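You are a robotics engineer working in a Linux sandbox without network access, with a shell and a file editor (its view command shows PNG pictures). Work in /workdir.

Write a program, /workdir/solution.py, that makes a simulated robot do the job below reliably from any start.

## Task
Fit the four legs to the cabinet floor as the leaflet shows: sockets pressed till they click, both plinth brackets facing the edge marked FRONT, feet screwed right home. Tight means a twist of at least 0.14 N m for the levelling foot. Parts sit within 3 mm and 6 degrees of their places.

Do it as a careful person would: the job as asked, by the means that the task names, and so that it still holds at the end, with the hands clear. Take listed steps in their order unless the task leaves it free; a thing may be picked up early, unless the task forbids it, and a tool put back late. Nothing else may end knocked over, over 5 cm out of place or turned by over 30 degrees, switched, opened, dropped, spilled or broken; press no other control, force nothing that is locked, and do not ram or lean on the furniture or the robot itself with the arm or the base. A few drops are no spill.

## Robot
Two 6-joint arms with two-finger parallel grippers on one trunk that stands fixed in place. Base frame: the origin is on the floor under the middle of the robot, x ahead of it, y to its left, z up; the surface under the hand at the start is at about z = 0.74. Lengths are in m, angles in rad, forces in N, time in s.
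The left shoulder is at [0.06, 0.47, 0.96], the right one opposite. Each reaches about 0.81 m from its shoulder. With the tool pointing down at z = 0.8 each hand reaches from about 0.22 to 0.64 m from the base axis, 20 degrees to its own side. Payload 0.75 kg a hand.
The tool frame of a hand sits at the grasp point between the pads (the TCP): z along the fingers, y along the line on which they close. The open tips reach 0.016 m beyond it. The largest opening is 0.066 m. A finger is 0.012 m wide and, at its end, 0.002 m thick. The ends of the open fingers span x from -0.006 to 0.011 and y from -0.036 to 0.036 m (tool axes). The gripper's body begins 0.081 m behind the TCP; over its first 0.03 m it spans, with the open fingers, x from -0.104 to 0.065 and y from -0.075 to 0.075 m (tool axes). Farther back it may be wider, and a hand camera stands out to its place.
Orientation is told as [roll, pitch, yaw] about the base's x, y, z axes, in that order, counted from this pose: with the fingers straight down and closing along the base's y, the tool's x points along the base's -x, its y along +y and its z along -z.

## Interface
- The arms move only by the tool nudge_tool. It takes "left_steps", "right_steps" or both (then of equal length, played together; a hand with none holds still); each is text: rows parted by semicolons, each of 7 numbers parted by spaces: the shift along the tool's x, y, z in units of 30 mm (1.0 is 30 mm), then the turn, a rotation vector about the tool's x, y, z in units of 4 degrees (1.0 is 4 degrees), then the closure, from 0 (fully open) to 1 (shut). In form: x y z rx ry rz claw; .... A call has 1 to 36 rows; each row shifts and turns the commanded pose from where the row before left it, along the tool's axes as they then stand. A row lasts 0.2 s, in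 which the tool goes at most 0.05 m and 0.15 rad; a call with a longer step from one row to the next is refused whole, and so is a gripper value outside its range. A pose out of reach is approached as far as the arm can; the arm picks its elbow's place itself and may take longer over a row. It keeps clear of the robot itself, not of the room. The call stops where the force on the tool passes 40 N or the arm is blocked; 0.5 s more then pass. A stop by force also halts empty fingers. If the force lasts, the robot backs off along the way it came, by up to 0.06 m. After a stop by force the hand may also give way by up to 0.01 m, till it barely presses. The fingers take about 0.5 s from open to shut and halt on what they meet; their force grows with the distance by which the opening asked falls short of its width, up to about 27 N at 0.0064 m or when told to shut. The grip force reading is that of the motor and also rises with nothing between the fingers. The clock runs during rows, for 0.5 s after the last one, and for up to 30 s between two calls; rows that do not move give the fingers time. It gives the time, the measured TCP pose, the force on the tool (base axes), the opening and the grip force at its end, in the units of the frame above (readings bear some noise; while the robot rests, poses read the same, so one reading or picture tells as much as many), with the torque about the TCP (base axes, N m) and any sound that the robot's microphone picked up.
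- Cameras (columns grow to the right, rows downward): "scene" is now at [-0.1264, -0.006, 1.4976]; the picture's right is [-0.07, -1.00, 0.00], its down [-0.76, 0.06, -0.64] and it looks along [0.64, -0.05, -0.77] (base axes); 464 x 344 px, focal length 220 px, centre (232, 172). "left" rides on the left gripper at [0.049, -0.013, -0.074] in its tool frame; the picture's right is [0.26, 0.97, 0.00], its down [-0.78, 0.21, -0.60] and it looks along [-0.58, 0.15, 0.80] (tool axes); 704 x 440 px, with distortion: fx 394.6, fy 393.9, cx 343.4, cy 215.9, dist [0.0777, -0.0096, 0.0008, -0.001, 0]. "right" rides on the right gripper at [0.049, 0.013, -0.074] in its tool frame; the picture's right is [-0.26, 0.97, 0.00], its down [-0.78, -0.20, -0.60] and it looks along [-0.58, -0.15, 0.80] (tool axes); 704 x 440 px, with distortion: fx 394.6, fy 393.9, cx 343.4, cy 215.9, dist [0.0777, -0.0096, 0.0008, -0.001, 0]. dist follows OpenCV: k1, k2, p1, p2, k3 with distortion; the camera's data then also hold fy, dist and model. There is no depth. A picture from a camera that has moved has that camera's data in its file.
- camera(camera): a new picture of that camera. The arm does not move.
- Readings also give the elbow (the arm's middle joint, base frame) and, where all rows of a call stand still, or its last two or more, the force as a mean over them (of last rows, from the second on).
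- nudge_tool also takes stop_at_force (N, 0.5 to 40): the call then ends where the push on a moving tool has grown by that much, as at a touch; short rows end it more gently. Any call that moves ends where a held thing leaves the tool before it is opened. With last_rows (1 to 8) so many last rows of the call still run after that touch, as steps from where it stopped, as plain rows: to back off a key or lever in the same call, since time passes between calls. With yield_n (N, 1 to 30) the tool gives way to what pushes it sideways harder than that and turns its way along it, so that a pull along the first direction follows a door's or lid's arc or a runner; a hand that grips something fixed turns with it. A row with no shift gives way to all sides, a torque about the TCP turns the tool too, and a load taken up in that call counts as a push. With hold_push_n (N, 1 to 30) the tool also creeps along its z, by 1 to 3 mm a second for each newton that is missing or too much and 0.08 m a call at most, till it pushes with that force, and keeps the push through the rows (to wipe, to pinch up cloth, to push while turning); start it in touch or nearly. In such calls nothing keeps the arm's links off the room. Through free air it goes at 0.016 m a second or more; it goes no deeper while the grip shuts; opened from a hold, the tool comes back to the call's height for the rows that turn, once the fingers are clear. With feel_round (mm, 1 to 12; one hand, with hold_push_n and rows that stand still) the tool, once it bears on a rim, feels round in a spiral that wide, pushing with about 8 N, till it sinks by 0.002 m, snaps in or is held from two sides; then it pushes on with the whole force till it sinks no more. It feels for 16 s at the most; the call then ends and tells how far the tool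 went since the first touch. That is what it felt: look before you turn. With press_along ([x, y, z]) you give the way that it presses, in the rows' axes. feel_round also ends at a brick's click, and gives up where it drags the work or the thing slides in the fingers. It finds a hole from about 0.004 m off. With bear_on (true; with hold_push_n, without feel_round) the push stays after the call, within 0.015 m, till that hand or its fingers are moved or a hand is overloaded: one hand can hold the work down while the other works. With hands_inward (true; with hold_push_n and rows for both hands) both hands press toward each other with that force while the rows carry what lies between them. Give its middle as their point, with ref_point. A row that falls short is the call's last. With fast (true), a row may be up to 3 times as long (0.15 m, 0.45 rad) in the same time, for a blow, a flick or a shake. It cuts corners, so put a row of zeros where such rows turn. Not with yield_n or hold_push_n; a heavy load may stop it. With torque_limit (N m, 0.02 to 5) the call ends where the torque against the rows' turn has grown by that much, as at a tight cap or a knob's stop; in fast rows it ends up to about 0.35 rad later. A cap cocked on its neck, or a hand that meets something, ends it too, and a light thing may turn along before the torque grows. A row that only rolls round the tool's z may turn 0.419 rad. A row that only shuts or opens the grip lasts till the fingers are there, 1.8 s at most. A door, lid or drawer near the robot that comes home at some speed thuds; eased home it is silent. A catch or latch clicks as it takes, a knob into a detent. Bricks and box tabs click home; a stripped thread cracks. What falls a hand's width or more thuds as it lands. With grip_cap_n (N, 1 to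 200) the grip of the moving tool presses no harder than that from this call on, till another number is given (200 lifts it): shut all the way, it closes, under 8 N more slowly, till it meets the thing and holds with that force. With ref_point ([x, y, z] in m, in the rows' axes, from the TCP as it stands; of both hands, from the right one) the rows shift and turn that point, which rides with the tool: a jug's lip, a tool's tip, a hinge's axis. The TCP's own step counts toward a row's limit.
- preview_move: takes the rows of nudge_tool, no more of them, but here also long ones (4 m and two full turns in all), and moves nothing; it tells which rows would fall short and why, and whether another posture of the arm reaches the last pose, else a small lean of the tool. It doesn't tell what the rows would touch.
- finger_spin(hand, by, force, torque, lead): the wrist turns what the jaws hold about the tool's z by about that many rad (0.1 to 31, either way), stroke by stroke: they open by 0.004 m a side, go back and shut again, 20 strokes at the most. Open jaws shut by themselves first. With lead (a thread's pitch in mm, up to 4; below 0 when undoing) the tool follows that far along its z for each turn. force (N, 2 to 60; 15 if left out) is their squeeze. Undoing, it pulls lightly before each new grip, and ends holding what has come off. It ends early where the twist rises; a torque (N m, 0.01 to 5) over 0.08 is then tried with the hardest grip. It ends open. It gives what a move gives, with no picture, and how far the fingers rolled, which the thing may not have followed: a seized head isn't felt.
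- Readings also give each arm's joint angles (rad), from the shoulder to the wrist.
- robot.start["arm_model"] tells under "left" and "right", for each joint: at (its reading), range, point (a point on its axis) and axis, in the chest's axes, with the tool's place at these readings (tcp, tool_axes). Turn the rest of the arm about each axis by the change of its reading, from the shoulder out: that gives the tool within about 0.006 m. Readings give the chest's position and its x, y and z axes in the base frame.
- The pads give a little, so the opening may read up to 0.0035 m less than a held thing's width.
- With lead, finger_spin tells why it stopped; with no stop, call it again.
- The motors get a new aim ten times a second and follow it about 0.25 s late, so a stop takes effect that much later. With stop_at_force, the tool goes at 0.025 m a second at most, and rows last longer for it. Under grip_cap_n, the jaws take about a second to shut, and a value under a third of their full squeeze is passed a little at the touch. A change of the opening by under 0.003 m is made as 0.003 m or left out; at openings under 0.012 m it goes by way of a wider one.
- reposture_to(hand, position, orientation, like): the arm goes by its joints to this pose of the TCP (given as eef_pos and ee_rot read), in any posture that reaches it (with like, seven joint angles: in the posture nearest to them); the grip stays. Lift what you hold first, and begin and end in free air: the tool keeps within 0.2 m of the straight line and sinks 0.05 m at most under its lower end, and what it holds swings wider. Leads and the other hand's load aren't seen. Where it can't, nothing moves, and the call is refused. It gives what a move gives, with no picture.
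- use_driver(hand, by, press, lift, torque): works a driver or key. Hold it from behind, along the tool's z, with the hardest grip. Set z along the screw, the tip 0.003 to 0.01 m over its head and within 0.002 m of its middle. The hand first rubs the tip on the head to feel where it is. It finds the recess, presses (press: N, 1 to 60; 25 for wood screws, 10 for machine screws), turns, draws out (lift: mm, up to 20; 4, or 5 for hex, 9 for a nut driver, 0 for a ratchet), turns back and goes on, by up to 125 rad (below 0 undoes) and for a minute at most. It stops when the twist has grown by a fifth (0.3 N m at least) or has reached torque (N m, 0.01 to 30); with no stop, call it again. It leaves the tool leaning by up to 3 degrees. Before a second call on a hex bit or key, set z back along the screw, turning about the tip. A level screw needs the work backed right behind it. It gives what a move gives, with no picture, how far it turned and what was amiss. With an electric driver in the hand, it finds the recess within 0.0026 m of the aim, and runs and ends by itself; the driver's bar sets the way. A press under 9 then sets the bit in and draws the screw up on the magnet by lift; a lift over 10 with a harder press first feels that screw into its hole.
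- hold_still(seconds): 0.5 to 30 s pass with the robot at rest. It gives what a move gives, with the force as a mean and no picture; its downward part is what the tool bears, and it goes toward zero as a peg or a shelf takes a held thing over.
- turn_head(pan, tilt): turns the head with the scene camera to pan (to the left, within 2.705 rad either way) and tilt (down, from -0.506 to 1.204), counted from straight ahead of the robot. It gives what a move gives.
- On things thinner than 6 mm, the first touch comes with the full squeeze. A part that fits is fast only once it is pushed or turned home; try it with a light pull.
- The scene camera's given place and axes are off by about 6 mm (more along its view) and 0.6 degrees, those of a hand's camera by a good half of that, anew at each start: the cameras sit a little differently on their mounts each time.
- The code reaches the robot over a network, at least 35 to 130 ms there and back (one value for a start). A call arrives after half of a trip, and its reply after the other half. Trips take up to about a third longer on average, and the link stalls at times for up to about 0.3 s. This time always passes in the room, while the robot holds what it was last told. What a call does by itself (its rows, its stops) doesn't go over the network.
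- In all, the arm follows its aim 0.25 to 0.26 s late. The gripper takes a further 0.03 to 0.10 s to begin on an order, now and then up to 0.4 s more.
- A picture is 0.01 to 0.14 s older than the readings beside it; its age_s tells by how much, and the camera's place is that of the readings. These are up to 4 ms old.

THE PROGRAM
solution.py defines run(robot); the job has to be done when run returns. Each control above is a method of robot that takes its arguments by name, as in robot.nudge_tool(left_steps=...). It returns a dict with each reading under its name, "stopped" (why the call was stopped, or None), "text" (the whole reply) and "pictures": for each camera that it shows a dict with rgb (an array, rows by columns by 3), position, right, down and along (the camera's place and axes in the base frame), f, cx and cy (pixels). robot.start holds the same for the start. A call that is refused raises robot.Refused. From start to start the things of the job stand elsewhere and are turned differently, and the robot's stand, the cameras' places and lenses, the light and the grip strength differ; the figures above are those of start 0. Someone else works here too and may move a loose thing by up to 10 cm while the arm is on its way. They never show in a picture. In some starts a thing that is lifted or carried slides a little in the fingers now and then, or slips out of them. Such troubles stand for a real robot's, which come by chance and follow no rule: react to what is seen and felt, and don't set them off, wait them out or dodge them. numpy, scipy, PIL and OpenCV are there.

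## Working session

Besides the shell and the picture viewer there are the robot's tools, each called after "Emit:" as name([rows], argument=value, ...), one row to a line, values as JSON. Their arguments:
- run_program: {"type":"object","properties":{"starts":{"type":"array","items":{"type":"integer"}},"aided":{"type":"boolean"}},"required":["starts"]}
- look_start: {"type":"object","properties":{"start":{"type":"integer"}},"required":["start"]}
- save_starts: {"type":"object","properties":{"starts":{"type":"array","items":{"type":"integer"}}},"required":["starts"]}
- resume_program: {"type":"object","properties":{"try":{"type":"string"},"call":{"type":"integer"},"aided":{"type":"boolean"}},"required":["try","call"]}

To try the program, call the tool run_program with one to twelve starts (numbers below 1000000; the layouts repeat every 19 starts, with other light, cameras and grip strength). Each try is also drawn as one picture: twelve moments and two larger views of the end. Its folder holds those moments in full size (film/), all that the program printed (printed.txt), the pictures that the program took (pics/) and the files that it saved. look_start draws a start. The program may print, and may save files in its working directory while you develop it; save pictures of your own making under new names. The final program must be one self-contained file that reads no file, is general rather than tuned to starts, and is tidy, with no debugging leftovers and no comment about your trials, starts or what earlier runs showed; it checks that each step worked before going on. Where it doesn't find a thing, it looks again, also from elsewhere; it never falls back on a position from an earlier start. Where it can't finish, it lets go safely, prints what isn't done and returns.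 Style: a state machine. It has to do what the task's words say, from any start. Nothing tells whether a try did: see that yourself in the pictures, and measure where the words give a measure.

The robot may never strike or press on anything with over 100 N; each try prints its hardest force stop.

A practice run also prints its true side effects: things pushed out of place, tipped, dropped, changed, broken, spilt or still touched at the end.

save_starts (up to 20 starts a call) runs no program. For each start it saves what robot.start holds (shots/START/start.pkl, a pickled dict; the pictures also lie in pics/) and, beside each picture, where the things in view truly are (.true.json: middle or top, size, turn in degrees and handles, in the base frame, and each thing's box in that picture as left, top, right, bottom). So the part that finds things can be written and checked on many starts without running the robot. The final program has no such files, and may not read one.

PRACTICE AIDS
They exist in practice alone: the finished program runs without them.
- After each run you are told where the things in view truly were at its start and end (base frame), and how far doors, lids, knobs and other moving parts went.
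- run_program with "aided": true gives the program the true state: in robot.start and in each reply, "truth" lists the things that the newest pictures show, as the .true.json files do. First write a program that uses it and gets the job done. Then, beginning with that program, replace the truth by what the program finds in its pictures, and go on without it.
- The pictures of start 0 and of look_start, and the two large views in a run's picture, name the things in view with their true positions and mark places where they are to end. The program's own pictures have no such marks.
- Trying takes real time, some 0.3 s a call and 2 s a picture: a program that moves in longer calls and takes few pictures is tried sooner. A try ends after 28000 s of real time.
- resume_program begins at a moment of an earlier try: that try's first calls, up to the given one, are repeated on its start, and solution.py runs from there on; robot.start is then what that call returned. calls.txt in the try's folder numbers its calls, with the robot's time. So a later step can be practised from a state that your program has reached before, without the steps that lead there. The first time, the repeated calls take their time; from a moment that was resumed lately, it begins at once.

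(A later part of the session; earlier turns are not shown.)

```bash
cd /workdir && cat src/70_job.py
```

```text
# ----------------------------------------------------------------------------
# The job, as a state machine: each state is a method that returns the next one
# ----------------------------------------------------------------------------

# Hand poses for the left arm, mirrored for the right: x, y, z, yaw, tilt.
FLOOR_VIEWS = [(-0.20, 0.11, 0.20, -10, 0), (-0.15, 0.10, 0.13, -35, 0), (-0.12, 0.13, 0.10, -10, 18),
               (-0.15, 0.04, 0.10, 25, 0), (-0.05, 0.14, 0.12, -65, 10)]
STOCK_VIEWS = [(0.27, 0.21, 0.96, 0, 0), (0.27, 0.36, 0.96, 0, 0), (0.45, 0.35, 0.96, 0, 0), (0.45, 0.21, 0.96, 0, 0)]
SEARCH_VIEWS = [(0.22, 0.07, 0.96, 0, 0), (0.38, 0.07, 0.96, 0, 0), (0.20, 0.30, 0.98, 0, -10), (0.22, 0.50, 0.96, 0, 0),
                (0.42, 0.50, 0.96, 0, 0), (0.56, 0.30, 0.96, 0, 0)]
PARKED = (0.28, 0.36, 0.98, 0, 0)
EMPTY_HEIGHT = 0.865
TIGHT = 0.25
MOST_SETBACKS = 30


def view_for(arm, view, origin=(0, 0, 0)):
    x, y, z, yaw, tilt = view
    return arm.within_reach(tool_at(np.add(origin, (x, arm.sign * y, z)), arm.sign * yaw * DEG, tilt * DEG), 0.95)


class Dropped(Exception):
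    """The part has left the fingers."""


class Stuck(Exception):
    """The job cannot go on."""


class Job:
    """arm is the arm at work and part what it works on. While that is held, grip is the tool's
    pose in the part's frame, place its goal on the floor, and leg that goal's leg, if it is a seat."""

    def __init__(self, robot):
        self.robot = robot
        self.arms = [Arm(robot, "left"), Arm(robot, "right")]
        self.bench = self.origin = None
        self.arm = self.part = self.grip = self.place = self.leg = None
        self.holding = self.drawn = False
        self.trouble = np.array([0.3, 0.3, TABLE_HEIGHT])
        self.setbacks = 0

    def run(self):
        state = self.survey
        try:
            while state:
                log("== STATE", state.__name__, self.part and self.part.kind.name, self.arm and self.arm.side, self.leg)  #dbg
                if getattr(self.robot, "truth", None): log("truth", [(t["name"][-6:], *t["centre"], t["yaw"] + 90, t["tilt"]) for t in self.robot.truth if self.part and self.part.kind.name in t["name"]])  #dbg
                self.checkpoint(state)  #dbg
                try:
                    state = state()
                except Dropped:
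                    state = self.recover
        except (Stuck, self.robot.Refused) as reason:
            print("Stopping:", reason)
            log(traceback.format_exc())  #dbg
        self.withdraw()
        self.report()

    def checkpoint(self, state):  #dbg
        robot, self.robot = self.robot, None  #dbg
        for arm in self.arms: arm.robot = None  #dbg
        if state.__name__ in ("choose", "recover"): keep("job", (state.__name__, snapshot(self)))  #dbg
        self.robot = robot  #dbg
        for arm in self.arms: arm.robot = robot  #dbg

    def setback(self, what):
        print("Setback:", what)
        log("SETBACK", what)  #dbg
        self.setbacks += 1
        if self.setbacks > MOST_SETBACKS:
            raise Stuck("too many setbacks")

    # States

    def survey(self):
        """Finds the floor with the head camera, then calibrates each arm on it."""
        for arm in self.arms:
            arm.move(view_for(arm, PARKED))
        picture, floor = self.overview()
        self.bench = Bench(Survey(self.arms, floor), find_leaflet(picture))
        for arm in self.arms:
            mounted, seen = False, 0
            for view in FLOOR_VIEWS:
                arm.move(view_for(arm, view, self.bench.floor[:3, 3]))
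                mounted = mounted or arm.find_mount()
                seen += self.bench.sight_floor(arm, arm.look())
            self.park(arm)
            if not mounted or seen < len(FLOOR_VIEWS) - 1:
                self.setback("the %s hand's camera did not find the floor or its fingers" % arm.side)
                return self.survey
        self.origin = self.bench.floor
        return self.take_stock

    def take_stock(self):
        """Looks for the missing parts, beginning where the trouble was, and at last for toppled ones too."""
        first = not self.bench.known
        for toppled in ([False, True] if first else [True]):
            views = [(arm, view_for(arm, view)) for arm in self.arms for view in STOCK_VIEWS + SEARCH_VIEWS * toppled]
            if toppled:
                views.sort(key=lambda entry: np.linalg.norm(entry[1][:2, 3] + (0.12, 0) - self.trouble[:2]))
            for arm, view in views:
                if not self.bench.missing():
                    return self.choose
                self.travel(arm, view)
                self.bench.take_stock(arm.look(), toppled)
        if self.bench.missing():
            raise Stuck("not found: " + ", ".join(kind.name for kind in self.bench.missing()))
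        return self.choose

    def choose(self):
        """Takes the steps in the leaflet's order, each with the part, hand and grip that come easiest."""
        bench = self.bench
        self.part = next((part for part in bench.parts if part.leg and not part.fast), None)
        if self.part:
            return self.tighten if self.part.kind is FOOT else self.press_home
        if not self.drawn and all(bench.fitted(SOCKET, leg) for leg in FRONT_LEGS):
            return self.draw_floor
        kind = next((kind for kind in KINDS if self.open_legs(kind)), None)
        if kind is None:
            return self.return_floor
        if not bench.loose(kind):
            return self.take_stock
        routes = self.routes(kind, [part for part in bench.loose(kind) if bench.on_floor([part.middle[:2]])[0]])
        ways = [(*routes.take(part.pose, bench.terrain(without=[part])), part) for part in bench.loose(kind)]
        cost, self.arm, self.grip, self.part = min(ways, key=lambda way: way[0] + 15 * apart(way[3].pose, bench.floor))
        log("chosen", kind.name, self.arm.side, round(cost, 1), xyz(self.part.pose), "tilt", round(np.arccos(-self.grip[2, 2]) / DEG))  #dbg
        if cost == np.inf:
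            raise Stuck("no way to take a " + kind.name)
        return self.pick

    def pick(self):
        """Finds the part again from just above it, takes it and lifts it clear."""
        arm, part, bench = self.arm, self.part, self.bench
        for _ in range(3):
            expected = part.pose
            self.travel(arm, self.viewpoint(part, self.grip))
            picture = arm.look()
            if not bench.confirm(picture, part):
                return self.lose(part, "a %s is not where it was" % part.kind.name)
            if apart(expected, part.pose) < 0.01:
                break
        if part.racked:
            others = [other for other in bench.loose() if other.racked and other is not part and apart(other.pose, part.pose) < 0.2]
            bench.square_rack([part] + [other for other in others if bench.confirm(picture, other, count=400)])
        if effort(arm, part.pose @ self.grip[None], bench.terrain(without=[part]))[0] == np.inf:
            self.setback("a %s needs another grip" % part.kind.name)
            return self.choose
        if not self.close_on(arm, part, self.grip):
            return self.lose(part, "the fingers did not get hold of a " + part.kind.name)
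        self.grip = nudged(self.grip, gap(part.pose @ self.grip, arm.pose) * (1, 0, 1, 0, 1, 0))
        bench.known.remove(part)
        bench.pockets += [bench.pocket(part)] * part.racked
        self.holding, self.place = True, None
        arm.move(raised(arm.pose, 0.012 + part.racked * STEM_LENGTH), speed=0.06)
        self.check_hold()
        return self.carry

    def carry(self):
        """Brings the part over its next place, and from there measures both it and the floor."""
        arm, kind, bench = self.arm, self.part.kind, self.bench
        for _ in range(5):
            if self.place is None or not self.feasible():
                cost, self.place, self.leg = self.routes(kind).put(arm, self.grip)
                log("place", round(cost, 1), self.leg, xyz(self.place))  #dbg
                if cost == np.inf:
                    self.setback("a %s cannot be put anywhere as it is held" % kind.name)
                    self.place, self.leg = inverse(bench.floor) @ self.part.pose, None
                    return self.set_down
            self.travel(arm, self.above_place())
            picture = arm.look()
            self.measure_grip(picture)
            picture.screens.append((kind.shape, inverse(arm.mount) @ inverse(self.grip), 0.002))
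            if self.track_floor(arm, picture) and apart(arm.pose, self.above_place()) < 0.016 and self.feasible():
                self.check_support(picture)
                return self.insert if self.leg else self.set_down
        raise Stuck("the place for a %s could not be measured" % kind.name)

    def set_down(self):
        """Stands the part down, for the other hand or for another grip."""
        arm, part = self.arm, self.part
        target = self.bench.floor @ self.place @ self.grip
        if apart(arm.pose, target) > 0.04:
            self.travel(arm, raised(target, 0.02 + part.racked * STEM_LENGTH))
        arm.line_up(target, inverse(self.grip)[:3, 3], (0.010, 0.007, 0.004), 0.002)
        self.check_hold()
        arm.press(raised(target, -0.004), 0)
        log("down", f6(gap(self.bench.floor @ self.place, arm.pose @ inverse(self.grip))), arm.force)  #dbg
        pose = slid(self.bench.floor @ self.place, arm.pose @ inverse(self.grip))
        self.bench.known.append(Part(part.kind, pose, part.racked and pose[2, 3] < part.pose[2, 3] + 0.004, 1.0))
        self.let_go(arm)
        return self.choose

    def insert(self):
        """Slides the part into its seat and presses it home."""
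        arm, part, kind = self.arm, self.part, self.part.kind
        target = self.bench.floor @ self.place @ self.grip
        entry = raised(target, kind.lead - 0.009)
        heights = kind.lead + np.arange(0.011, 0.002, -0.002)
        arm.line_up(target, moved(inverse(self.grip), (0, 0, kind.corners[:, 2].min())), heights, 0.0008)
        self.check_hold()
        clicks = arm.clicks
        arm.follow(entry, speed=0.03)
        if self.height_over(entry) > 0.004:
            arm.press(entry, 7)
        self.check_hold()
        if self.height_over(entry) > 0.005:
            self.setback("a %s did not enter its seat" % kind.name)
            arm.follow(raised(target, kind.lead + 0.02), speed=0.05)
            return self.carry
        arm.follow(target, speed=0.04)
        part.fast = self.bear_down(kind, target, clicks) and kind is not FOOT
        part.leg, part.racked, part.place = self.leg, False, on_leg(self.leg, kind.seat, yaw_of(self.place))
        self.bench.known.append(part)
        self.let_go(arm)
        part.fast = part.fast or (kind is SOCKET and arm.clicks > clicks)
        return self.choose

    def press_home(self):
        """Takes a part that is not yet home anew, and presses it again."""
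        part = self.part
        self.setback("a %s is not home" % part.kind.name)
        if not self.take_hold(part):
            return self.lose(part, "a %s is not in its seat" % part.kind.name)
        clicks = self.arm.clicks
        part.fast = self.bear_down(part.kind, part.pose @ self.grip, clicks)
        self.let_go(self.arm)
        part.fast = part.fast or (part.kind is SOCKET and self.arm.clicks > clicks)
        return self.choose

    def draw_floor(self):
        """Draws the floor nearer by its front sockets, with both hands."""
        bench = self.bench
        for arm, leg in zip(self.arms, FRONT_LEGS):
            if not self.take_hold(bench.fitted(SOCKET, leg), arm):
                raise Stuck("a front socket could not be taken hold of")
        floor, goal = bench.floor, bench.work_place(self.arms)
        holds = {arm: inverse(floor) @ arm.pose for arm in self.arms}
        count = int((apart(floor, goal) + 0.2 * abs(yaw_of(goal) - yaw_of(floor))) / 0.007) + 2
        for arm in self.arms:
            arm.anchor()
        move_together({arm: [raised(blend(floor, goal, (k + 1) / count) @ hold, -0.002) for k in range(count)]
                       for arm, hold in holds.items()})
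        reached = blend(*(arm.pose @ inverse(hold) for arm, hold in holds.items()), 0.5)
        log("drawn", xyz(goal), xyz(reached))  #dbg
        bench.survey.loosen(5, 2, reached)
        for arm in self.arms:
            self.let_go(arm)
        self.drawn = apart(reached, goal) < 0.015
        if not self.drawn:
            self.setback("the floor did not come along")
        return self.choose

    def tighten(self):
        """Screws a foot in till the twist rises, and checks that it has gone all the way down."""
        foot = self.part
        if not self.take_hold(foot):
            return self.lose(foot, "a foot is not in its tube")
        arm, rolled, stops = self.arm, 0.0, 0
        for _ in range(5):
            reply = arm.read(self.robot.finger_spin(hand=arm.side, by=31, force=15, torque=TIGHT, lead=THREAD_PITCH))
            rolled += abs(reply.get("fingers rolled", 0.0))
            stops = stops + 1 if "twist" in (reply["stopped"] or "") else 0
            if stops == 2:
                break
        log("spun", rolled, f6(gap(foot.pose @ self.grip, arm.pose)))  #dbg
        self.let_go(arm)
        foot.place = on_leg(foot.leg, FOOT.seat - THREAD_LENGTH)
        proud = self.side_view(arm, foot)[2]
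        foot.fast = stops == 2 and proud < 0.003
        if not foot.fast:
            foot.place = raised(foot.place, np.clip(proud, 0, THREAD_LENGTH))
            self.setback("a foot is not right home")
        return self.choose

    def return_floor(self):
        """Pushes the floor back to where it lay, with two fingertips on its front edge."""
        arm, bench = self.arms[self.origin[1, 3] < 0], self.bench
        self.travel(arm, view_for(arm, FLOOR_VIEWS[0], bench.floor[:3, 3]))
        self.track_floor(arm, arm.look())
        floor = bench.floor
        way = moved(inverse(floor), self.origin[:3, 3])
        if way[0] > 0.04:
            way[0] -= 0.015
            way[1] = np.clip(way[1], -0.15 * way[0], 0.15 * way[0])

            def pusher(offset, tilt):
                return floor @ tool_at(np.add((-FLOOR_HALF[0], 0, -0.009), offset), 0, tilt * DEG) @ frame(-FINGERTIP)

            start = pusher((-0.016, 0, 0), 4)
            self.travel(arm, raised(start, 0.035))
            arm.line_up(start, FINGERTIP, (0.016, 0.006, 0), 0)
            arm.follow(pusher((0, 0, 0), 4), pusher(way * (1, 1, 0), 4 + 150 * way[0]), speed=0.04)
            pushed = moved(inverse(floor) @ arm.pose, FINGERTIP) + (FLOOR_HALF[0], 0, 0)
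            bench.survey.loosen(8, 4, floor @ frame(pushed))
            arm.move(shifted(arm.pose, (-0.012, 0, 0.01)), shifted(arm.pose, (-0.012, 0, 0.04)), speed=0.08)
        return self.square_brackets

    def square_brackets(self):
        """The brackets turn freely on their tubes: two fingertips on the plate set each square to the front."""
        for arm, leg in zip(self.arms, FRONT_LEGS):
            bracket = self.bench.fitted(BRACKET, leg)
            for _ in range(4):
                askew = self.side_view(arm, bracket)[5]
                bracket.fast = abs(askew) < 2 * DEG
                if bracket.fast:
                    break
                face = bracket.pose @ tool_at((BRACKET.corners[:, 0].min(), 0, 0.007), 0, 30 * DEG) @ frame(-FINGERTIP)
                ahead = self.bench.floor[:3, 0]
                arm.grip(0.034)
                arm.move(shifted(face, -0.03 * ahead))
                for distance in (0.02, 0.014):
                    arm.move(shifted(face, -distance * ahead))
                arm.follow(shifted(face, 0.004 * ahead), speed=0.02)
                log("squared", f6(gap(face, arm.pose)), arm.force)  #dbg
                arm.follow(shifted(face, -0.02 * ahead), speed=0.04)
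                arm.grip(FULL_OPENING)
        return None

    def recover(self):
        """Opens the hand that has lost its part, and goes looking for that."""
        self.holding = False
        self.trouble = self.arm.pose[:3, 3]
        self.setback("a %s slipped out" % self.part.kind.name)
        self.arm.grip(FULL_OPENING)
        self.bench.forget(self.trouble, 0.1)
        return self.take_stock

    # Steps that the states share

    def open_legs(self, kind):
        return [leg for leg in kind.legs if not self.bench.fitted(kind, leg) and (self.drawn or leg in FRONT_LEGS)]

    def routes(self, kind, without=()):
        return Routes(self.arms, self.bench.terrain(without=without), kind, self.bench.floor, self.open_legs(kind))

    def lose(self, part, why):
        """Gives up what was known round a part that is not as expected."""
        self.setback(why)
        self.trouble, part.leg = part.middle, None
        self.bench.forget(self.trouble, 0.4 if part.racked else 0.12)
        self.bench.pockets = [] if part.racked else self.bench.pockets
        return self.take_stock

    def overview(self):
        """A picture of the head camera and the floor's pose in it; the head turns till it is found."""
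        for pan, tilt in (None, None), (0, 0.85), (0.25, 0.7), (-0.25, 1.0):
            if pan is not None:
                self.robot.turn_head(pan=pan, tilt=tilt)
            picture = Picture(self.robot.camera(camera="scene")["pictures"]["scene"])
            floor = find_floor(picture)
            if floor is not None:
                return picture, floor
        raise Stuck("the cabinet floor was not found")

    def track_floor(self, arm, picture):
        """Measures the floor in the arm's picture. If it is not there, it is sought from farther off, and False returned."""
        bench = self.bench
        bench.survey.loosen(2, 0.6)
        if bench.sight_floor(arm, picture):
            return True
        self.setback("the floor is not where it was")
        self.travel(arm, view_for(arm, PARKED))
        bench.survey.loosen(15, 3, self.overview()[1])
        for view in FLOOR_VIEWS[:2]:
            self.travel(arm, raised(view_for(arm, view, bench.floor[:3, 3]), 0.04))
            again = arm.look()
            again.screens = picture.screens
            bench.sight_floor(arm, again)
        return False

    def park(self, arm):
        parked = view_for(arm, PARKED)
        if arm.claw < 1 and (abs(arm.pose[1, 3]) < 0.3 or arm.pose[2, 3] < 0.93):
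            arm.move(*way_over(arm, parked, self.bench.terrain(0.016), HAND, EMPTY_HEIGHT))

    def travel(self, arm, target):
        """Takes an arm over everything to the target, after the other one has made way."""
        self.park(self.arms[arm is self.arms[0]])
        points = np.vstack([HAND, moved(inverse(self.grip), self.part.kind.corners)]) if self.holding else HAND
        if apart(arm.pose, target) < 0.03 and np.linalg.norm(gap(arm.pose, target)[3:]) < 10 * DEG:
            arrived = arm.move(target)
        else:
            arrived = arm.move(*way_over(arm, target, self.bench.terrain(0.016), points, 0 if self.holding else EMPTY_HEIGHT))
        self.check_hold()
        if not arrived:
            self.setback("the %s arm was stopped on its way" % arm.side)
            arm.move(raised(arm.pose, 0.04))
            self.travel(arm, target)

    def viewpoint(self, part, grip):
        """Where the open hand stands clear above a part, and has it in full view."""
        target = part.pose @ grip
        rise = moved(part.pose, part.kind.corners)[:, 2].max() + 0.016 - moved(target, HAND)[:, 2].min()
        view = target @ frame((0.012, 0, -rise))
        view = raised(view, target[2, 3] + rise - view[2, 3])
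        return raised(view, max(0.014 - self.bench.terrain().clearance(view, HAND), 0))

    def close_on(self, arm, part, grip):
        """Comes down round a part and shuts the fingers; if they do not find it, they open and rise again."""
        target = part.pose @ grip
        arm.move(raised(target, 0.014), speed=0.1)
        if apart(arm.pose, raised(target, 0.014)) < 0.009:
            arm.move(raised(target, 0.005))
            arm.move(target)
            if apart(arm.pose, target) > 0.002:
                arm.move(target)
        log("close_on", f6(gap(target, arm.pose)))  #dbg
        if apart(arm.pose, target) < 0.004:
            arm.grip(0)
            if -0.004 < arm.opening - part.kind.width < 0.002:
                return True
        arm.grip(FULL_OPENING)
        arm.move(raised(arm.pose, 0.05), speed=0.1)
        return False

    def take_hold(self, part, arm=None):
        """Grips a fitted part as uprightly as an arm can; a foot dead on its axis, for turning."""
        kind, bench = part.kind, self.bench
        grips = np.array([tool_at((0, 0, -0.002), turn * DEG) for turn in ALL_ROUND]) if kind is FOOT else kind.grips
        terrain = bench.terrain(without=[part])
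        costs = {one: effort(one, part.pose @ grips, terrain) + 2 * kind.misfit(grips) for one in ([arm] if arm else self.arms)}
        self.arm = arm = min(costs, key=lambda one: costs[one].min())
        self.grip = grips[costs[arm].argmin()]
        if costs[arm].min() == np.inf:
            raise Stuck("a fitted %s is out of reach" % kind.name)
        for _ in range(3):
            self.travel(arm, self.viewpoint(part, self.grip))
            picture = arm.look()
            if self.track_floor(arm, picture):
                break
        fit = bench.examine(picture, bench.fitted(kind, part.leg), 1.5, 1, height=3)
        log("hold", kind.name, round(fit.match, 2), int(fit.support), f6(gap(part.pose, fit.seen)))  #dbg
        shot(picture, "hold", [(kind.shape, fit.pose)])  #dbg
        return fit.match > 0.5 and self.close_on(arm, part, self.grip)

    def let_go(self, arm):
        self.holding = False
        arm.grip(FULL_OPENING)
        arm.move(raised(arm.pose, 0.025), speed=0.08)

    def check_hold(self):
        if self.holding and self.arm.opening < self.part.kind.width - 0.008:
            raise Dropped

    def above_place(self):
        return raised(self.bench.floor @ self.place @ self.grip, 0.02 + (self.part.kind.lead if self.leg else 0))

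    def feasible(self):
        tool = self.bench.floor @ self.place @ self.grip
        return effort(self.arm, tool[None], self.bench.terrain())[0] + (self.part.kind.misfit(self.grip) if self.leg else 0) < np.inf

    def measure_grip(self, picture):
        """Finds how the part lies between the fingers; it may have slid along them or swung round their line."""
        arm, kind = self.arm, self.part.kind
        pads = transport(self.grip @ frame(PAD))
        turn = transport(frame(kind.centre))[:, 5] * (4 if kind is BRACKET else 1) * DEG
        for wider in (1, 3):
            sigma = np.r_[2.5e-3 * wider, 0.7e-3, 2.5e-3 * wider, 1 * DEG, 3 * DEG * wider, 0.5 * DEG]
            doubt = pads @ np.diag(sigma ** 2) @ pads.T + np.outer(turn, turn)
            fit = locate(picture, kind.shape, inverse(arm.mount) @ inverse(self.grip), doubt, 1500 * wider)
            log("held", kind.name, round(fit.match, 2), int(fit.support), f6(gap(inverse(self.grip), arm.mount @ fit.pose)), arm.opening)  #dbg
            if fit.match > 0.7:
                break
        shot(picture, "held", [(kind.shape, fit.pose)])  #dbg
        if fit.match > 0.5:
            self.grip = inverse(arm.mount @ fit.pose)

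    def check_support(self, picture):
        """Centres the place on the part that is to take the held one."""
        if self.leg and self.part.kind is not SOCKET:
            support = self.bench.fitted(SOCKET if self.part.kind is TUBE else TUBE, self.leg)
            fit = self.bench.examine(picture, support, 1.0, 0.5, height=0.5, count=300)
            log("support", round(fit.match, 2), int(fit.support), f6(gap(support.pose, fit.seen)))  #dbg
            shot(picture, "support", [(support.kind.shape, fit.pose)])  #dbg

    def height_over(self, target):
        height = self.arm.pose[2, 3] - target[2, 3]
        log("height", f6(np.r_[self.arm.pose[:3, 3] - target[:3, 3], gap(target, self.arm.pose)[3:]]), self.arm.force, self.arm.clicks)  #dbg
        return height

    def bear_down(self, kind, target, clicks):
        """Presses harder and harder till a socket clicks, or another part is all the way down."""
        arm = self.arm
        for push in kind.pushes:
            steady = arm.press(target, push)
            home = self.height_over(target) < 0.002
            home = arm.clicks > clicks if kind is SOCKET else home
            if home or not steady:
                break
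        arm.press(target, 0)
        return home

    def side_view(self, arm, part):
        """Looks at a fitted part from the front, and gives the twist by which it is off its place."""
        bench = self.bench
        for offset, tilt in ((-0.085, 0, 0.045), 20), ((-0.06, 0, 0.06), 10):
            view = arm.within_reach(part.pose @ tool_at(offset, 0, tilt * DEG), 0.95)
            self.travel(arm, raised(view, max(0.012 - bench.terrain().clearance(view, HAND), 0)))
            picture = arm.look()
            if self.track_floor(arm, picture):
                fit = bench.examine(picture, bench.fitted(part.kind, part.leg), 0.7, 8, height=5 if part.kind is FOOT else 1)
                log("side", part.kind.name, round(fit.match, 2), int(fit.support), f6(gap(part.pose, fit.seen)))  #dbg
                shot(picture, "side", [(part.kind.shape, fit.pose)])  #dbg
                if fit.match > 0.55:
                    return gap(part.pose, fit.seen)
        return np.full(6, np.inf)

    def withdraw(self):
        """Sets down what is held, and takes both hands clear."""
        if self.holding:
            self.arm.move(raised(self.arm.pose, -0.15), speed=0.025, stop_at_force=4)
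        for arm in self.arms:
            if arm.claw > 0:
                self.let_go(arm)
        for arm in self.arms if self.bench else []:
            self.park(arm)

    def report(self):
        undone = ["%s of the %s %s leg" % (kind.name, "front" if leg[0] < 0 else "back", "left" if leg[1] > 0 else "right")
                  for kind in KINDS for leg in kind.legs if not (self.bench and getattr(self.bench.fitted(kind, leg), "fast", False))]
        print("Not done: " + ", ".join(undone) if undone else "All four legs are fitted.")


def run(robot):
    robot = Tap(robot)  #dbg
    Job(robot).run()
```

```bash
cd /workdir && cat dev/debug.py dev/lib.py build.py mont.py; ls runs | tail -5
```

```text
# development-only helpers, prepended to dev builds
import time, pickle, os, traceback
np.set_printoptions(precision=4,suppress=True,linewidth=200)
_LOG=[None]; _N=[0]; _SHOTS=[True]
def f6(t): return np.round(np.asarray(t)*np.r_[[1e3]*3,[1/DEG]*3],1).tolist()
def xyz(p): return [round(p[0,3],4),round(p[1,3],4),round(p[2,3],4),round(yaw_of(p)/DEG,1),round(lean_of(p)/DEG,1)]
def log(*a):
    if _LOG[0] is not None:
        _LOG[0].write(' '.join(str(x) for x in a).replace('np.float64','')+'\n'); _LOG[0].flush()
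def shot(pic,tag,items):
    if _LOG[0] is None or not _SHOTS[0]: return
    im=(255*(pic.rgb/255.)**0.6).astype(np.uint8)
    for shape,pose in items:
        o=Outline(pic,shape,pose)
        for p,s in zip(o.pixels,o.sides): cv2.circle(im,(int(p[0]*16),int(p[1]*16)),12,(255,0,0) if s else (0,255,255),-1,cv2.LINE_AA,4)
    k=0
    while os.path.exists('v%03d_%s%s.jpg'%(_N[0],tag,k or '')): k+=1
    cv2.imwrite('v%03d_%s%s.jpg'%(_N[0],tag,k or ''),im[::-1,::-1,::-1] if pic.size[0]>500 else im[...,::-1])
def keep(tag,obj):
    if _LOG[0] is not None: pickle.dump(obj,open('k%03d_%s.pkl'%(_N[0],tag),'wb'))
def plain(pic): return dict(rgb=pic.rgb.astype(np.uint8),focal=pic.focal,centre=pic.centre,dist=pic.dist,pose=pic.pose)
class Tap:
    def __init__(s,robot):
        s.r=robot; s.start=robot.start; s.Refused=robot.Refused; s.truth=robot.start.get('truth'); s.t0=time.time()
        _LOG[0]=open('log.txt','w'); cv2.setNumThreads(1)
    def __getattr__(s,name):
        def call(**k):
            t=time.time(); r=getattr(s.r,name)(**k); _N[0]+=1
            if r.get('truth'): s.truth=r['truth']
            extra=[l for l in r['text'].split('\n') if not any(l.startswith(x) for x in ('left_','right_','time_s','chest','head pan','truth','stops so far')) and 'joints allow' not in l]
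            a=' '.join('%s=%s'%(x,v if not x.endswith('steps') else len(v.split(';'))) for x,v in k.items())
            h='left' if 'left_steps' in k or k.get('hand')=='left' else 'right'
            if name=='camera': log('#%d'%_N[0],'cam',a,[l for l in extra if l.startswith('heard')] or '')
            else: log('#%d'%_N[0],'t=%s/%d/%d'%(r.get('time_s'),time.time()-s.t0,time.process_time()),name[:6],a,*[r.get(h+x) for x in('_eef_pos','_wrist_force','_opening')],' '.join(extra)[:300])
            return r
        return call

import io
def _named(): return {**{k.name:k for k in KINDS},'FLOOR':FLOOR,'LEAFLET':LEAFLET,'POCKET':POCKET,**{'c'+c.__name__:c for c in (Job,Arm,Bench,Survey,Part)}}
def snapshot(job):
    names={id(v):k for k,v in _named().items()}; cls=(Job,Arm,Bench,Survey,Part); seen={}
    def enc(o):
        if id(o) in names and not isinstance(o,(int,float,str)): return ('@',names[id(o)])
        if isinstance(o,cls):
            if id(o) in seen: return ('&',seen[id(o)])
            seen[id(o)]=n=len(seen); return ('#',n,'c'+type(o).__name__,{k:enc(v) for k,v in o.__dict__.items()})
        if isinstance(o,list): return ('[',[enc(v) for v in o])
        if isinstance(o,tuple): return ('(',[enc(v) for v in o])
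        return ('=',o)
    return enc(job)
def restore(data):
    names=_named(); seen={}
    def dec(e):
        if e[0]=='@': return names[e[1]]
        if e[0]=='&': return seen[e[1]]
        if e[0]=='#':
            o=seen[e[1]]=object.__new__(names[e[2]])
            for k,v in e[3].items(): setattr(o,k,dec(v))
            return o
        if e[0]=='[': return [dec(v) for v in e[1]]
        if e[0]=='(': return tuple(dec(v) for v in e[1])
        return e[1]
    return dec(data)
import glob, os, sys, pickle, json, time
import numpy as np, cv2
from scipy.spatial import ConvexHull
from scipy.spatial.transform import Rotation
from scipy.optimize import least_squares
np.set_printoptions(precision=4,suppress=True,linewidth=170)
for _f in sorted(glob.glob('/workdir/src/[0-9]*.py')):
    exec(compile(open(_f).read(),_f,'exec'),globals())
    if _f.endswith('10_geometry.py'): exec(open('/workdir/dev/debug.py').read(),globals())
def save(n,rgb): cv2.imwrite('/workdir/tmp/'+n,np.ascontiguousarray(rgb[...,::-1]))
def readpose(r,h): return frame(r[h+'_eef_pos'],Rotation.from_euler('xyz',r[h+'_ee_rot']).as_matrix()@TOOL_DOWN)
def draw(pic,items,scale=1,gamma=0.6,flip=True):
    im=(255*(pic.rgb/255.)**gamma).astype(np.uint8)
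    im=cv2.resize(im,None,fx=scale,fy=scale,interpolation=cv2.INTER_CUBIC)
    for shape,pose,*col in items:
        o=Outline(pic,shape,pose)
        for p,s in zip(o.pixels,o.sides):
            q=(p+0.5)*scale-0.5
            cv2.circle(im,(int(q[0]*16),int(q[1]*16)),int(12*max(1,scale/2)),col[0] if col else ((255,0,0) if s else (0,255,255)),-1,cv2.LINE_AA,4)
    return np.ascontiguousarray(im[::-1,::-1]) if flip else im
def sheet(ims,cols,name='m.png',labels=None):
    H=max(i.shape[0] for i in ims);W=max(i.shape[1] for i in ims)
    ims=[np.ascontiguousarray(np.pad(i,((0,H-i.shape[0]),(0,W-i.shape[1]),(0,0)))) for i in ims]
    if labels:
        for i,l in zip(ims,labels): cv2.putText(i,str(l),(4,14),0,0.5,(255,255,0),1)
    while len(ims)%cols: ims.append(ims[0]*0)
    save(name,np.vstack([np.hstack(ims[i:i+cols]) for i in range(0,len(ims),cols)]))
def start(i): return pickle.load(open(f'/workdir/shots/{i}/start.pkl','rb'))
def truth(i):
    th={}
    for c in ['scene','left','right']:
        for t in json.load(open(f'/workdir/shots/{i}/pics/000_{c}.true.json'))['things']:
            th[(t['name'],tuple(t['centre']))]=t
    return list(th.values())
def calibrate(build,params,free,views,sigma,iters=4,reach=3,pri=0.003):
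    """views: list of [picture, pose]; fits the free params of build(params) with a pose per view."""
    params=dict(params); p0=dict(params)
    for it in range(iters):
        shape=build(**params); alt=[build(**{**params,k:params[k]+1e-5}) for k in free]
        H=np.eye(len(free))/pri**2; g=np.array([p0[k]-params[k] for k in free])/pri**2; rs=[]
        for v in views:
            pic=v[0]; f=refine(pic,shape,v[1],doubt_of(sigma),reaches=(5,3,2) if it==0 else (3,2)); v[1]=pose=f.pose
            o=Outline(pic,shape,pose)
            if len(o.points)<8: continue
            off,w=find_edges(pic,shape.colour,o,reach)
            px,J=pose_slopes(pic,pose,o.points,o.normals)
            eye=inverse(pose)[:3,3]
            A=np.stack([np.sum((pic.pixels(moved(pose,a.samples(eye)[0][o.index]))-px)*o.normals,1)/1e-5 for a in alt],1)
            w=w/(1+(off/(0.5*reach))**2)**2
            Hjj=J.T@(J*w[:,None])+np.diag(sigma**-2.); Hja=J.T@(A*w[:,None])
            H+=A.T@(A*w[:,None])-Hja.T@np.linalg.solve(Hjj,Hja); g+=A.T@(w*off)-Hja.T@np.linalg.solve(Hjj,J.T@(w*off))
            rs.append(np.sqrt((w*off**2).sum()/w.sum()))
        d=np.linalg.solve(H,g)
        for k,x in zip(free,d): params[k]+=x
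    sd=np.sqrt(np.diag(np.linalg.inv(H)))
    print('rms %.2f'%np.mean(rs),' '.join('%s=%.2f(%.2f)'%(k,params[k]*1e3,s*1e3) for k,s in zip(free,sd)))
    return params
def load_pic(path):
    d=json.load(open(path[:-4]+'.json')); d['rgb']=cv2.imread(path)[...,::-1]; return d

def revive(d):
    p=Picture(dict(rgb=d['rgb'],f=d['focal'][0],fy=d['focal'][1],cx=d['centre'][0],cy=d['centre'][1],dist=d['dist'],position=d['pose'][:3,3],right=d['pose'][:3,0],down=d['pose'][:3,1],along=d['pose'][:3,2]))
    return p
"""build.py [dev|final] [extra file]"""
import sys, glob
mode=sys.argv[1]; parts=[]
for f in sorted(glob.glob('/workdir/src/[0-9]*.py')):
    lines=open(f).read().rstrip('\n').split('\n')
    if mode=='final': lines=[l for l in lines if not l.rstrip().endswith('#dbg')]
    parts.append('\n'.join(lines))
    if mode=='dev' and f.endswith('10_geometry.py'): parts.append(open('/workdir/dev/debug.py').read())
if len(sys.argv)>2: parts.append(open(sys.argv[2]).read())
text='\n\n\n'.join(parts)+'\n'
compile(text,'solution.py','exec'); open('/workdir/solution.py','w').write(text); print(mode,len(text.split('\n')),'lines')
import sys,cv2,numpy as np
# usage: mont.py out cols scale flip files...
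out,cols,sc,flip=sys.argv[1],int(sys.argv[2]),float(sys.argv[3]),int(sys.argv[4])
ims=[]
for f in sys.argv[5:]:
    im=cv2.imread(f)
    if flip: im=im[::-1,::-1]
    im=cv2.resize(im,None,fx=sc,fy=sc,interpolation=cv2.INTER_CUBIC if sc>1 else cv2.INTER_AREA)
    cv2.putText(im,f.split('/')[-1][:-4],(4,14),0,0.5,(0,255,255),1)
    ims.append(im)
H=max(i.shape[0] for i in ims);W=max(i.shape[1] for i in ims)
ims=[np.pad(i,((0,H-i.shape[0]),(0,W-i.shape[1]),(0,0))) for i in ims]
while len(ims)%cols: ims.append(ims[0]*0)
cv2.imwrite(out,np.vstack([np.hstack(ims[i:i+cols]) for i in range(0,len(ims),cols)]))
021_start2
021_start3
021_start5
021_start6
021_start7
```

```bash
cd /workdir && python3 build.py dev
```

```text
dev 1868 lines
```

Emit:
run_program(starts=[0,1,2], aided=true)

```text
start 0: the program ran to its end; ended at 257 s after 166 calls; force stops 0; side effects: cl socket1 on the floor; picture: runs/022_start0/film.png
truly, at the start (base frame, m): cabinet floor middle [0.504, -0.067, 0.749], turned -87.0 degrees; leg tube middle [0.407, -0.402, 0.788], turned -68.0 degrees; leg tube middle [0.477, -0.374, 0.788], turned -68.0 degrees; leg tube middle [0.546, -0.346, 0.788], turned -68.0 degrees; leg tube middle [0.616, -0.318, 0.788], turned -68.0 degrees; plinth bracket middle [0.632, 0.228, 0.748], turned -60.0 degrees; plinth bracket middle [0.72, 0.3, 0.748], turned -158.0 degrees; leg socket middle [0.402, 0.206, 0.76], turned -114.0 degrees; levelling foot middle [0.439, -0.48, 0.767], turned -68.0 degrees; leg socket middle [0.391, 0.342, 0.76], turned -86.0 degrees; levelling foot middle [0.508, -0.452, 0.767], turned -68.0 degrees; leg socket middle [0.527, 0.21, 0.76], turned -76.0 degrees; levelling foot middle [0.578, -0.424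, 0.767], turned -68.0 degrees; leg socket middle [0.508, 0.352, 0.76], turned -64.0 degrees; levelling foot middle [0.647, -0.395, 0.767], turned -68.0 degrees; leg rack middle [0.527, -0.399, 0.754], turned -68.0 degrees
truly, at the end (base frame, m): cabinet floor middle [0.423, -0.02, 0.749], turned -87.0 degrees; leg tube middle [0.407, -0.402, 0.788], turned -68.0 degrees; leg tube middle [0.477, -0.374, 0.788], turned -68.0 degrees; leg tube middle [0.546, -0.346, 0.788], turned -68.0 degrees; leg tube middle [0.616, -0.318, 0.788], turned -68.0 degrees; plinth bracket middle [0.632, 0.228, 0.748], turned -60.0 degrees; plinth bracket middle [0.72, 0.3, 0.748], turned -158.0 degrees; leg socket middle [0.347, -0.16, 0.768], turned 93.0 degrees; levelling foot middle [0.439, -0.48, 0.767], turned -68.0 degrees; leg socket middle [0.334, 0.057, 0.025], turned 132.0 degrees; levelling foot middle [0.508, -0.452, 0.767], turned -68.0 degrees; leg socket middle [0.33, 0.109, 0.768], turned -87.0 degrees; levelling foot middle [0.578, -0.424, 0.767], turned -68.0 degrees; leg socket middle [0.508, 0.352, 0.76], turned -64.0 degrees; levelling foot middle [0.647, -0.395, 0.767], turned -68.0 degrees; leg rack middle [0.527, -0.399, 0.754], turned -68.0 degrees
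Setback: the floor is not where it was
Setback: the floor is not where it was
Setback: the floor is not where it was
Setback: the floor is not where it was
Setback: the floor is not where it was
Stopping: the place for a socket could not be measured
Not done: socket of the back left leg, socket of the back right leg, tube of the front left leg, tube of the front right leg, tube of the back left leg, tube of the back right leg, bracket of the front left leg, bracket of the front right leg, foot of the front left leg, foot of the front right leg, foot of the back left leg, foot of the back right leg

start 1: the program ran to its end; ended at 192 s after 131 calls; force stops 0; side effects: none; picture: runs/022_start1/film.png
truly, at the start (base frame, m): cabinet floor middle [0.549, 0.004, 0.749], turned -100.0 degrees; leg tube middle [0.469, -0.301, 0.788], turned -86.0 degrees; leg tube middle [0.543, -0.296, 0.788], turned -86.0 degrees; leg tube middle [0.618, -0.291, 0.788], turned -86.0 degrees; leg tube middle [0.693, -0.286, 0.788], turned -86.0 degrees; plinth bracket middle [0.669, 0.277, 0.748], turned -74.0 degrees; plinth bracket middle [0.694, 0.387, 0.748], turned -105.0 degrees; leg socket middle [0.454, 0.256, 0.76], turned -88.0 degrees; levelling foot middle [0.474, -0.385, 0.767], turned -86.0 degrees; leg socket middle [0.403, 0.38, 0.76], turned -98.0 degrees; levelling foot middle [0.549, -0.38, 0.767], turned -86.0 degrees; leg socket middle [0.567, 0.277, 0.76], turned -96.0 degrees; levelling foot middle [0.624, -0.375, 0.767], turned -86.0 degrees; leg socket middle [0.549, 0.399, 0.76], turned -107.0 degrees; levelling foot middle [0.699, -0.37, 0.767], turned -86.0 degrees; leg rack middle [0.584, -0.336, 0.754], turned -86.0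 degrees
truly, at the end (base frame, m): cabinet floor middle [0.549, 0.005, 0.749], turned -100.0 degrees; leg tube middle [0.469, -0.301, 0.788], turned -86.0 degrees; leg tube middle [0.543, -0.296, 0.788], turned -86.0 degrees; leg tube middle [0.618, -0.291, 0.788], turned -86.0 degrees; leg tube middle [0.693, -0.286, 0.788], turned -86.0 degrees; plinth bracket middle [0.669, 0.277, 0.748], turned -74.0 degrees; plinth bracket middle [0.694, 0.387, 0.748], turned -105.0 degrees; leg socket middle [0.488, 0.152, 0.768], turned -100.0 degrees; levelling foot middle [0.474, -0.385, 0.767], turned -86.0 degrees; leg socket middle [0.403, 0.38, 0.76], turned -98.0 degrees; levelling foot middle [0.549, -0.38, 0.767], turned -86.0 degrees; leg socket middle [0.442, -0.114, 0.768], turned -100.0 degrees; levelling foot middle [0.624, -0.375, 0.767], turned -86.0 degrees; leg socket middle [0.549, 0.399, 0.76], turned -107.0 degrees; levelling foot middle [0.699, -0.37, 0.767], turned -86.0 degrees; leg rack middle [0.584, -0.336, 0.754], turned -86.0 degrees
Setback: the fingers did not get hold of a socket
Stopping: a front socket could not be taken hold of
Not done: socket of the back left leg, socket of the back right leg, tube of the front left leg, tube of the front right leg, tube of the back left leg, tube of the back right leg, bracket of the front left leg, bracket of the front right leg, foot of the front left leg, foot of the front right leg, foot of the back left leg, foot of the back right leg

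start 2: the program ran to its end; ended at 277 s after 179 calls; force stops 0; side effects: cl socket3 on the floor; picture: runs/022_start2/film.png
truly, at the start (base frame, m): cabinet floor middle [0.566, -0.025, 0.749], turned -93.0 degrees; leg tube middle [0.451, -0.276, 0.788], turned -102.0 degrees; leg tube middle [0.524, -0.292, 0.788], turned -102.0 degrees; leg tube middle [0.597, -0.307, 0.788], turned -102.0 degrees; leg tube middle [0.671, -0.323, 0.788], turned -102.0 degrees; plinth bracket middle [0.692, 0.235, 0.748], turned -66.0 degrees; plinth bracket middle [0.693, 0.36, 0.748], turned -122.0 degrees; leg socket middle [0.441, 0.245, 0.76], turned -86.0 degrees; levelling foot middle [0.433, -0.358, 0.767], turned -102.0 degrees; leg socket middle [0.443, 0.395, 0.76], turned -82.0 degrees; levelling foot middle [0.506, -0.374, 0.767], turned -102.0 degrees; leg socket middle [0.557, 0.279, 0.76], turned -84.0 degrees; levelling foot middle [0.58, -0.39, 0.767], turned -102.0 degrees; leg socket middle [0.541, 0.4, 0.76], turned -87.0 degrees; levelling foot middle [0.653, -0.405, 0.767], turned -102.0 degrees; leg rack middle [0.552, -0.341, 0.754], turned -102.0 degrees
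truly, at the end (base frame, m): cabinet floor middle [0.416, 0.008, 0.749], turned -93.0 degrees; leg tube middle [0.451, -0.276, 0.788], turned -102.0 degrees; leg tube middle [0.524, -0.292, 0.788], turned -102.0 degrees; leg tube middle [0.597, -0.307, 0.788], turned -102.0 degrees; leg tube middle [0.671, -0.323, 0.788], turned -102.0 degrees; plinth bracket middle [0.692, 0.235, 0.748], turned -66.0 degrees; plinth bracket middle [0.693, 0.36, 0.748], turned -122.0 degrees; leg socket middle [0.339, 0.147, 0.768], turned -93.0 degrees; levelling foot middle [0.433, -0.358, 0.767], turned -102.0 degrees; leg socket middle [0.432, 0.494, 0.76], turned -81.0 degrees; levelling foot middle [0.506, -0.374, 0.767], turned -102.0 degrees; leg socket middle [0.324, -0.123, 0.768], turned -93.0 degrees; levelling foot middle [0.58, -0.39, 0.767], turned -102.0 degrees; leg socket middle [0.726, -0.048, 0.02], turned -119.0 degrees; levelling foot middle [0.653, -0.405, 0.767], turned -102.0 degrees; leg rack middle [0.552, -0.341, 0.754], turned -102.0 degrees
Setback: a socket is not where it was
Setback: the floor is not where it was
Setback: the floor is not where it was
Setback: the floor is not where it was
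Setback: the floor is not where it was
Setback: the floor is not where it was
Stopping: the place for a socket could not be measured
Not done: socket of the back left leg, socket of the back right leg, tube of the front left leg, tube of the front right leg, tube of the back left leg, tube of the back right leg, bracket of the front left leg, bracket of the front right leg, foot of the front left leg, foot of the front right leg, foot of the back left leg, foot of the back right leg
```

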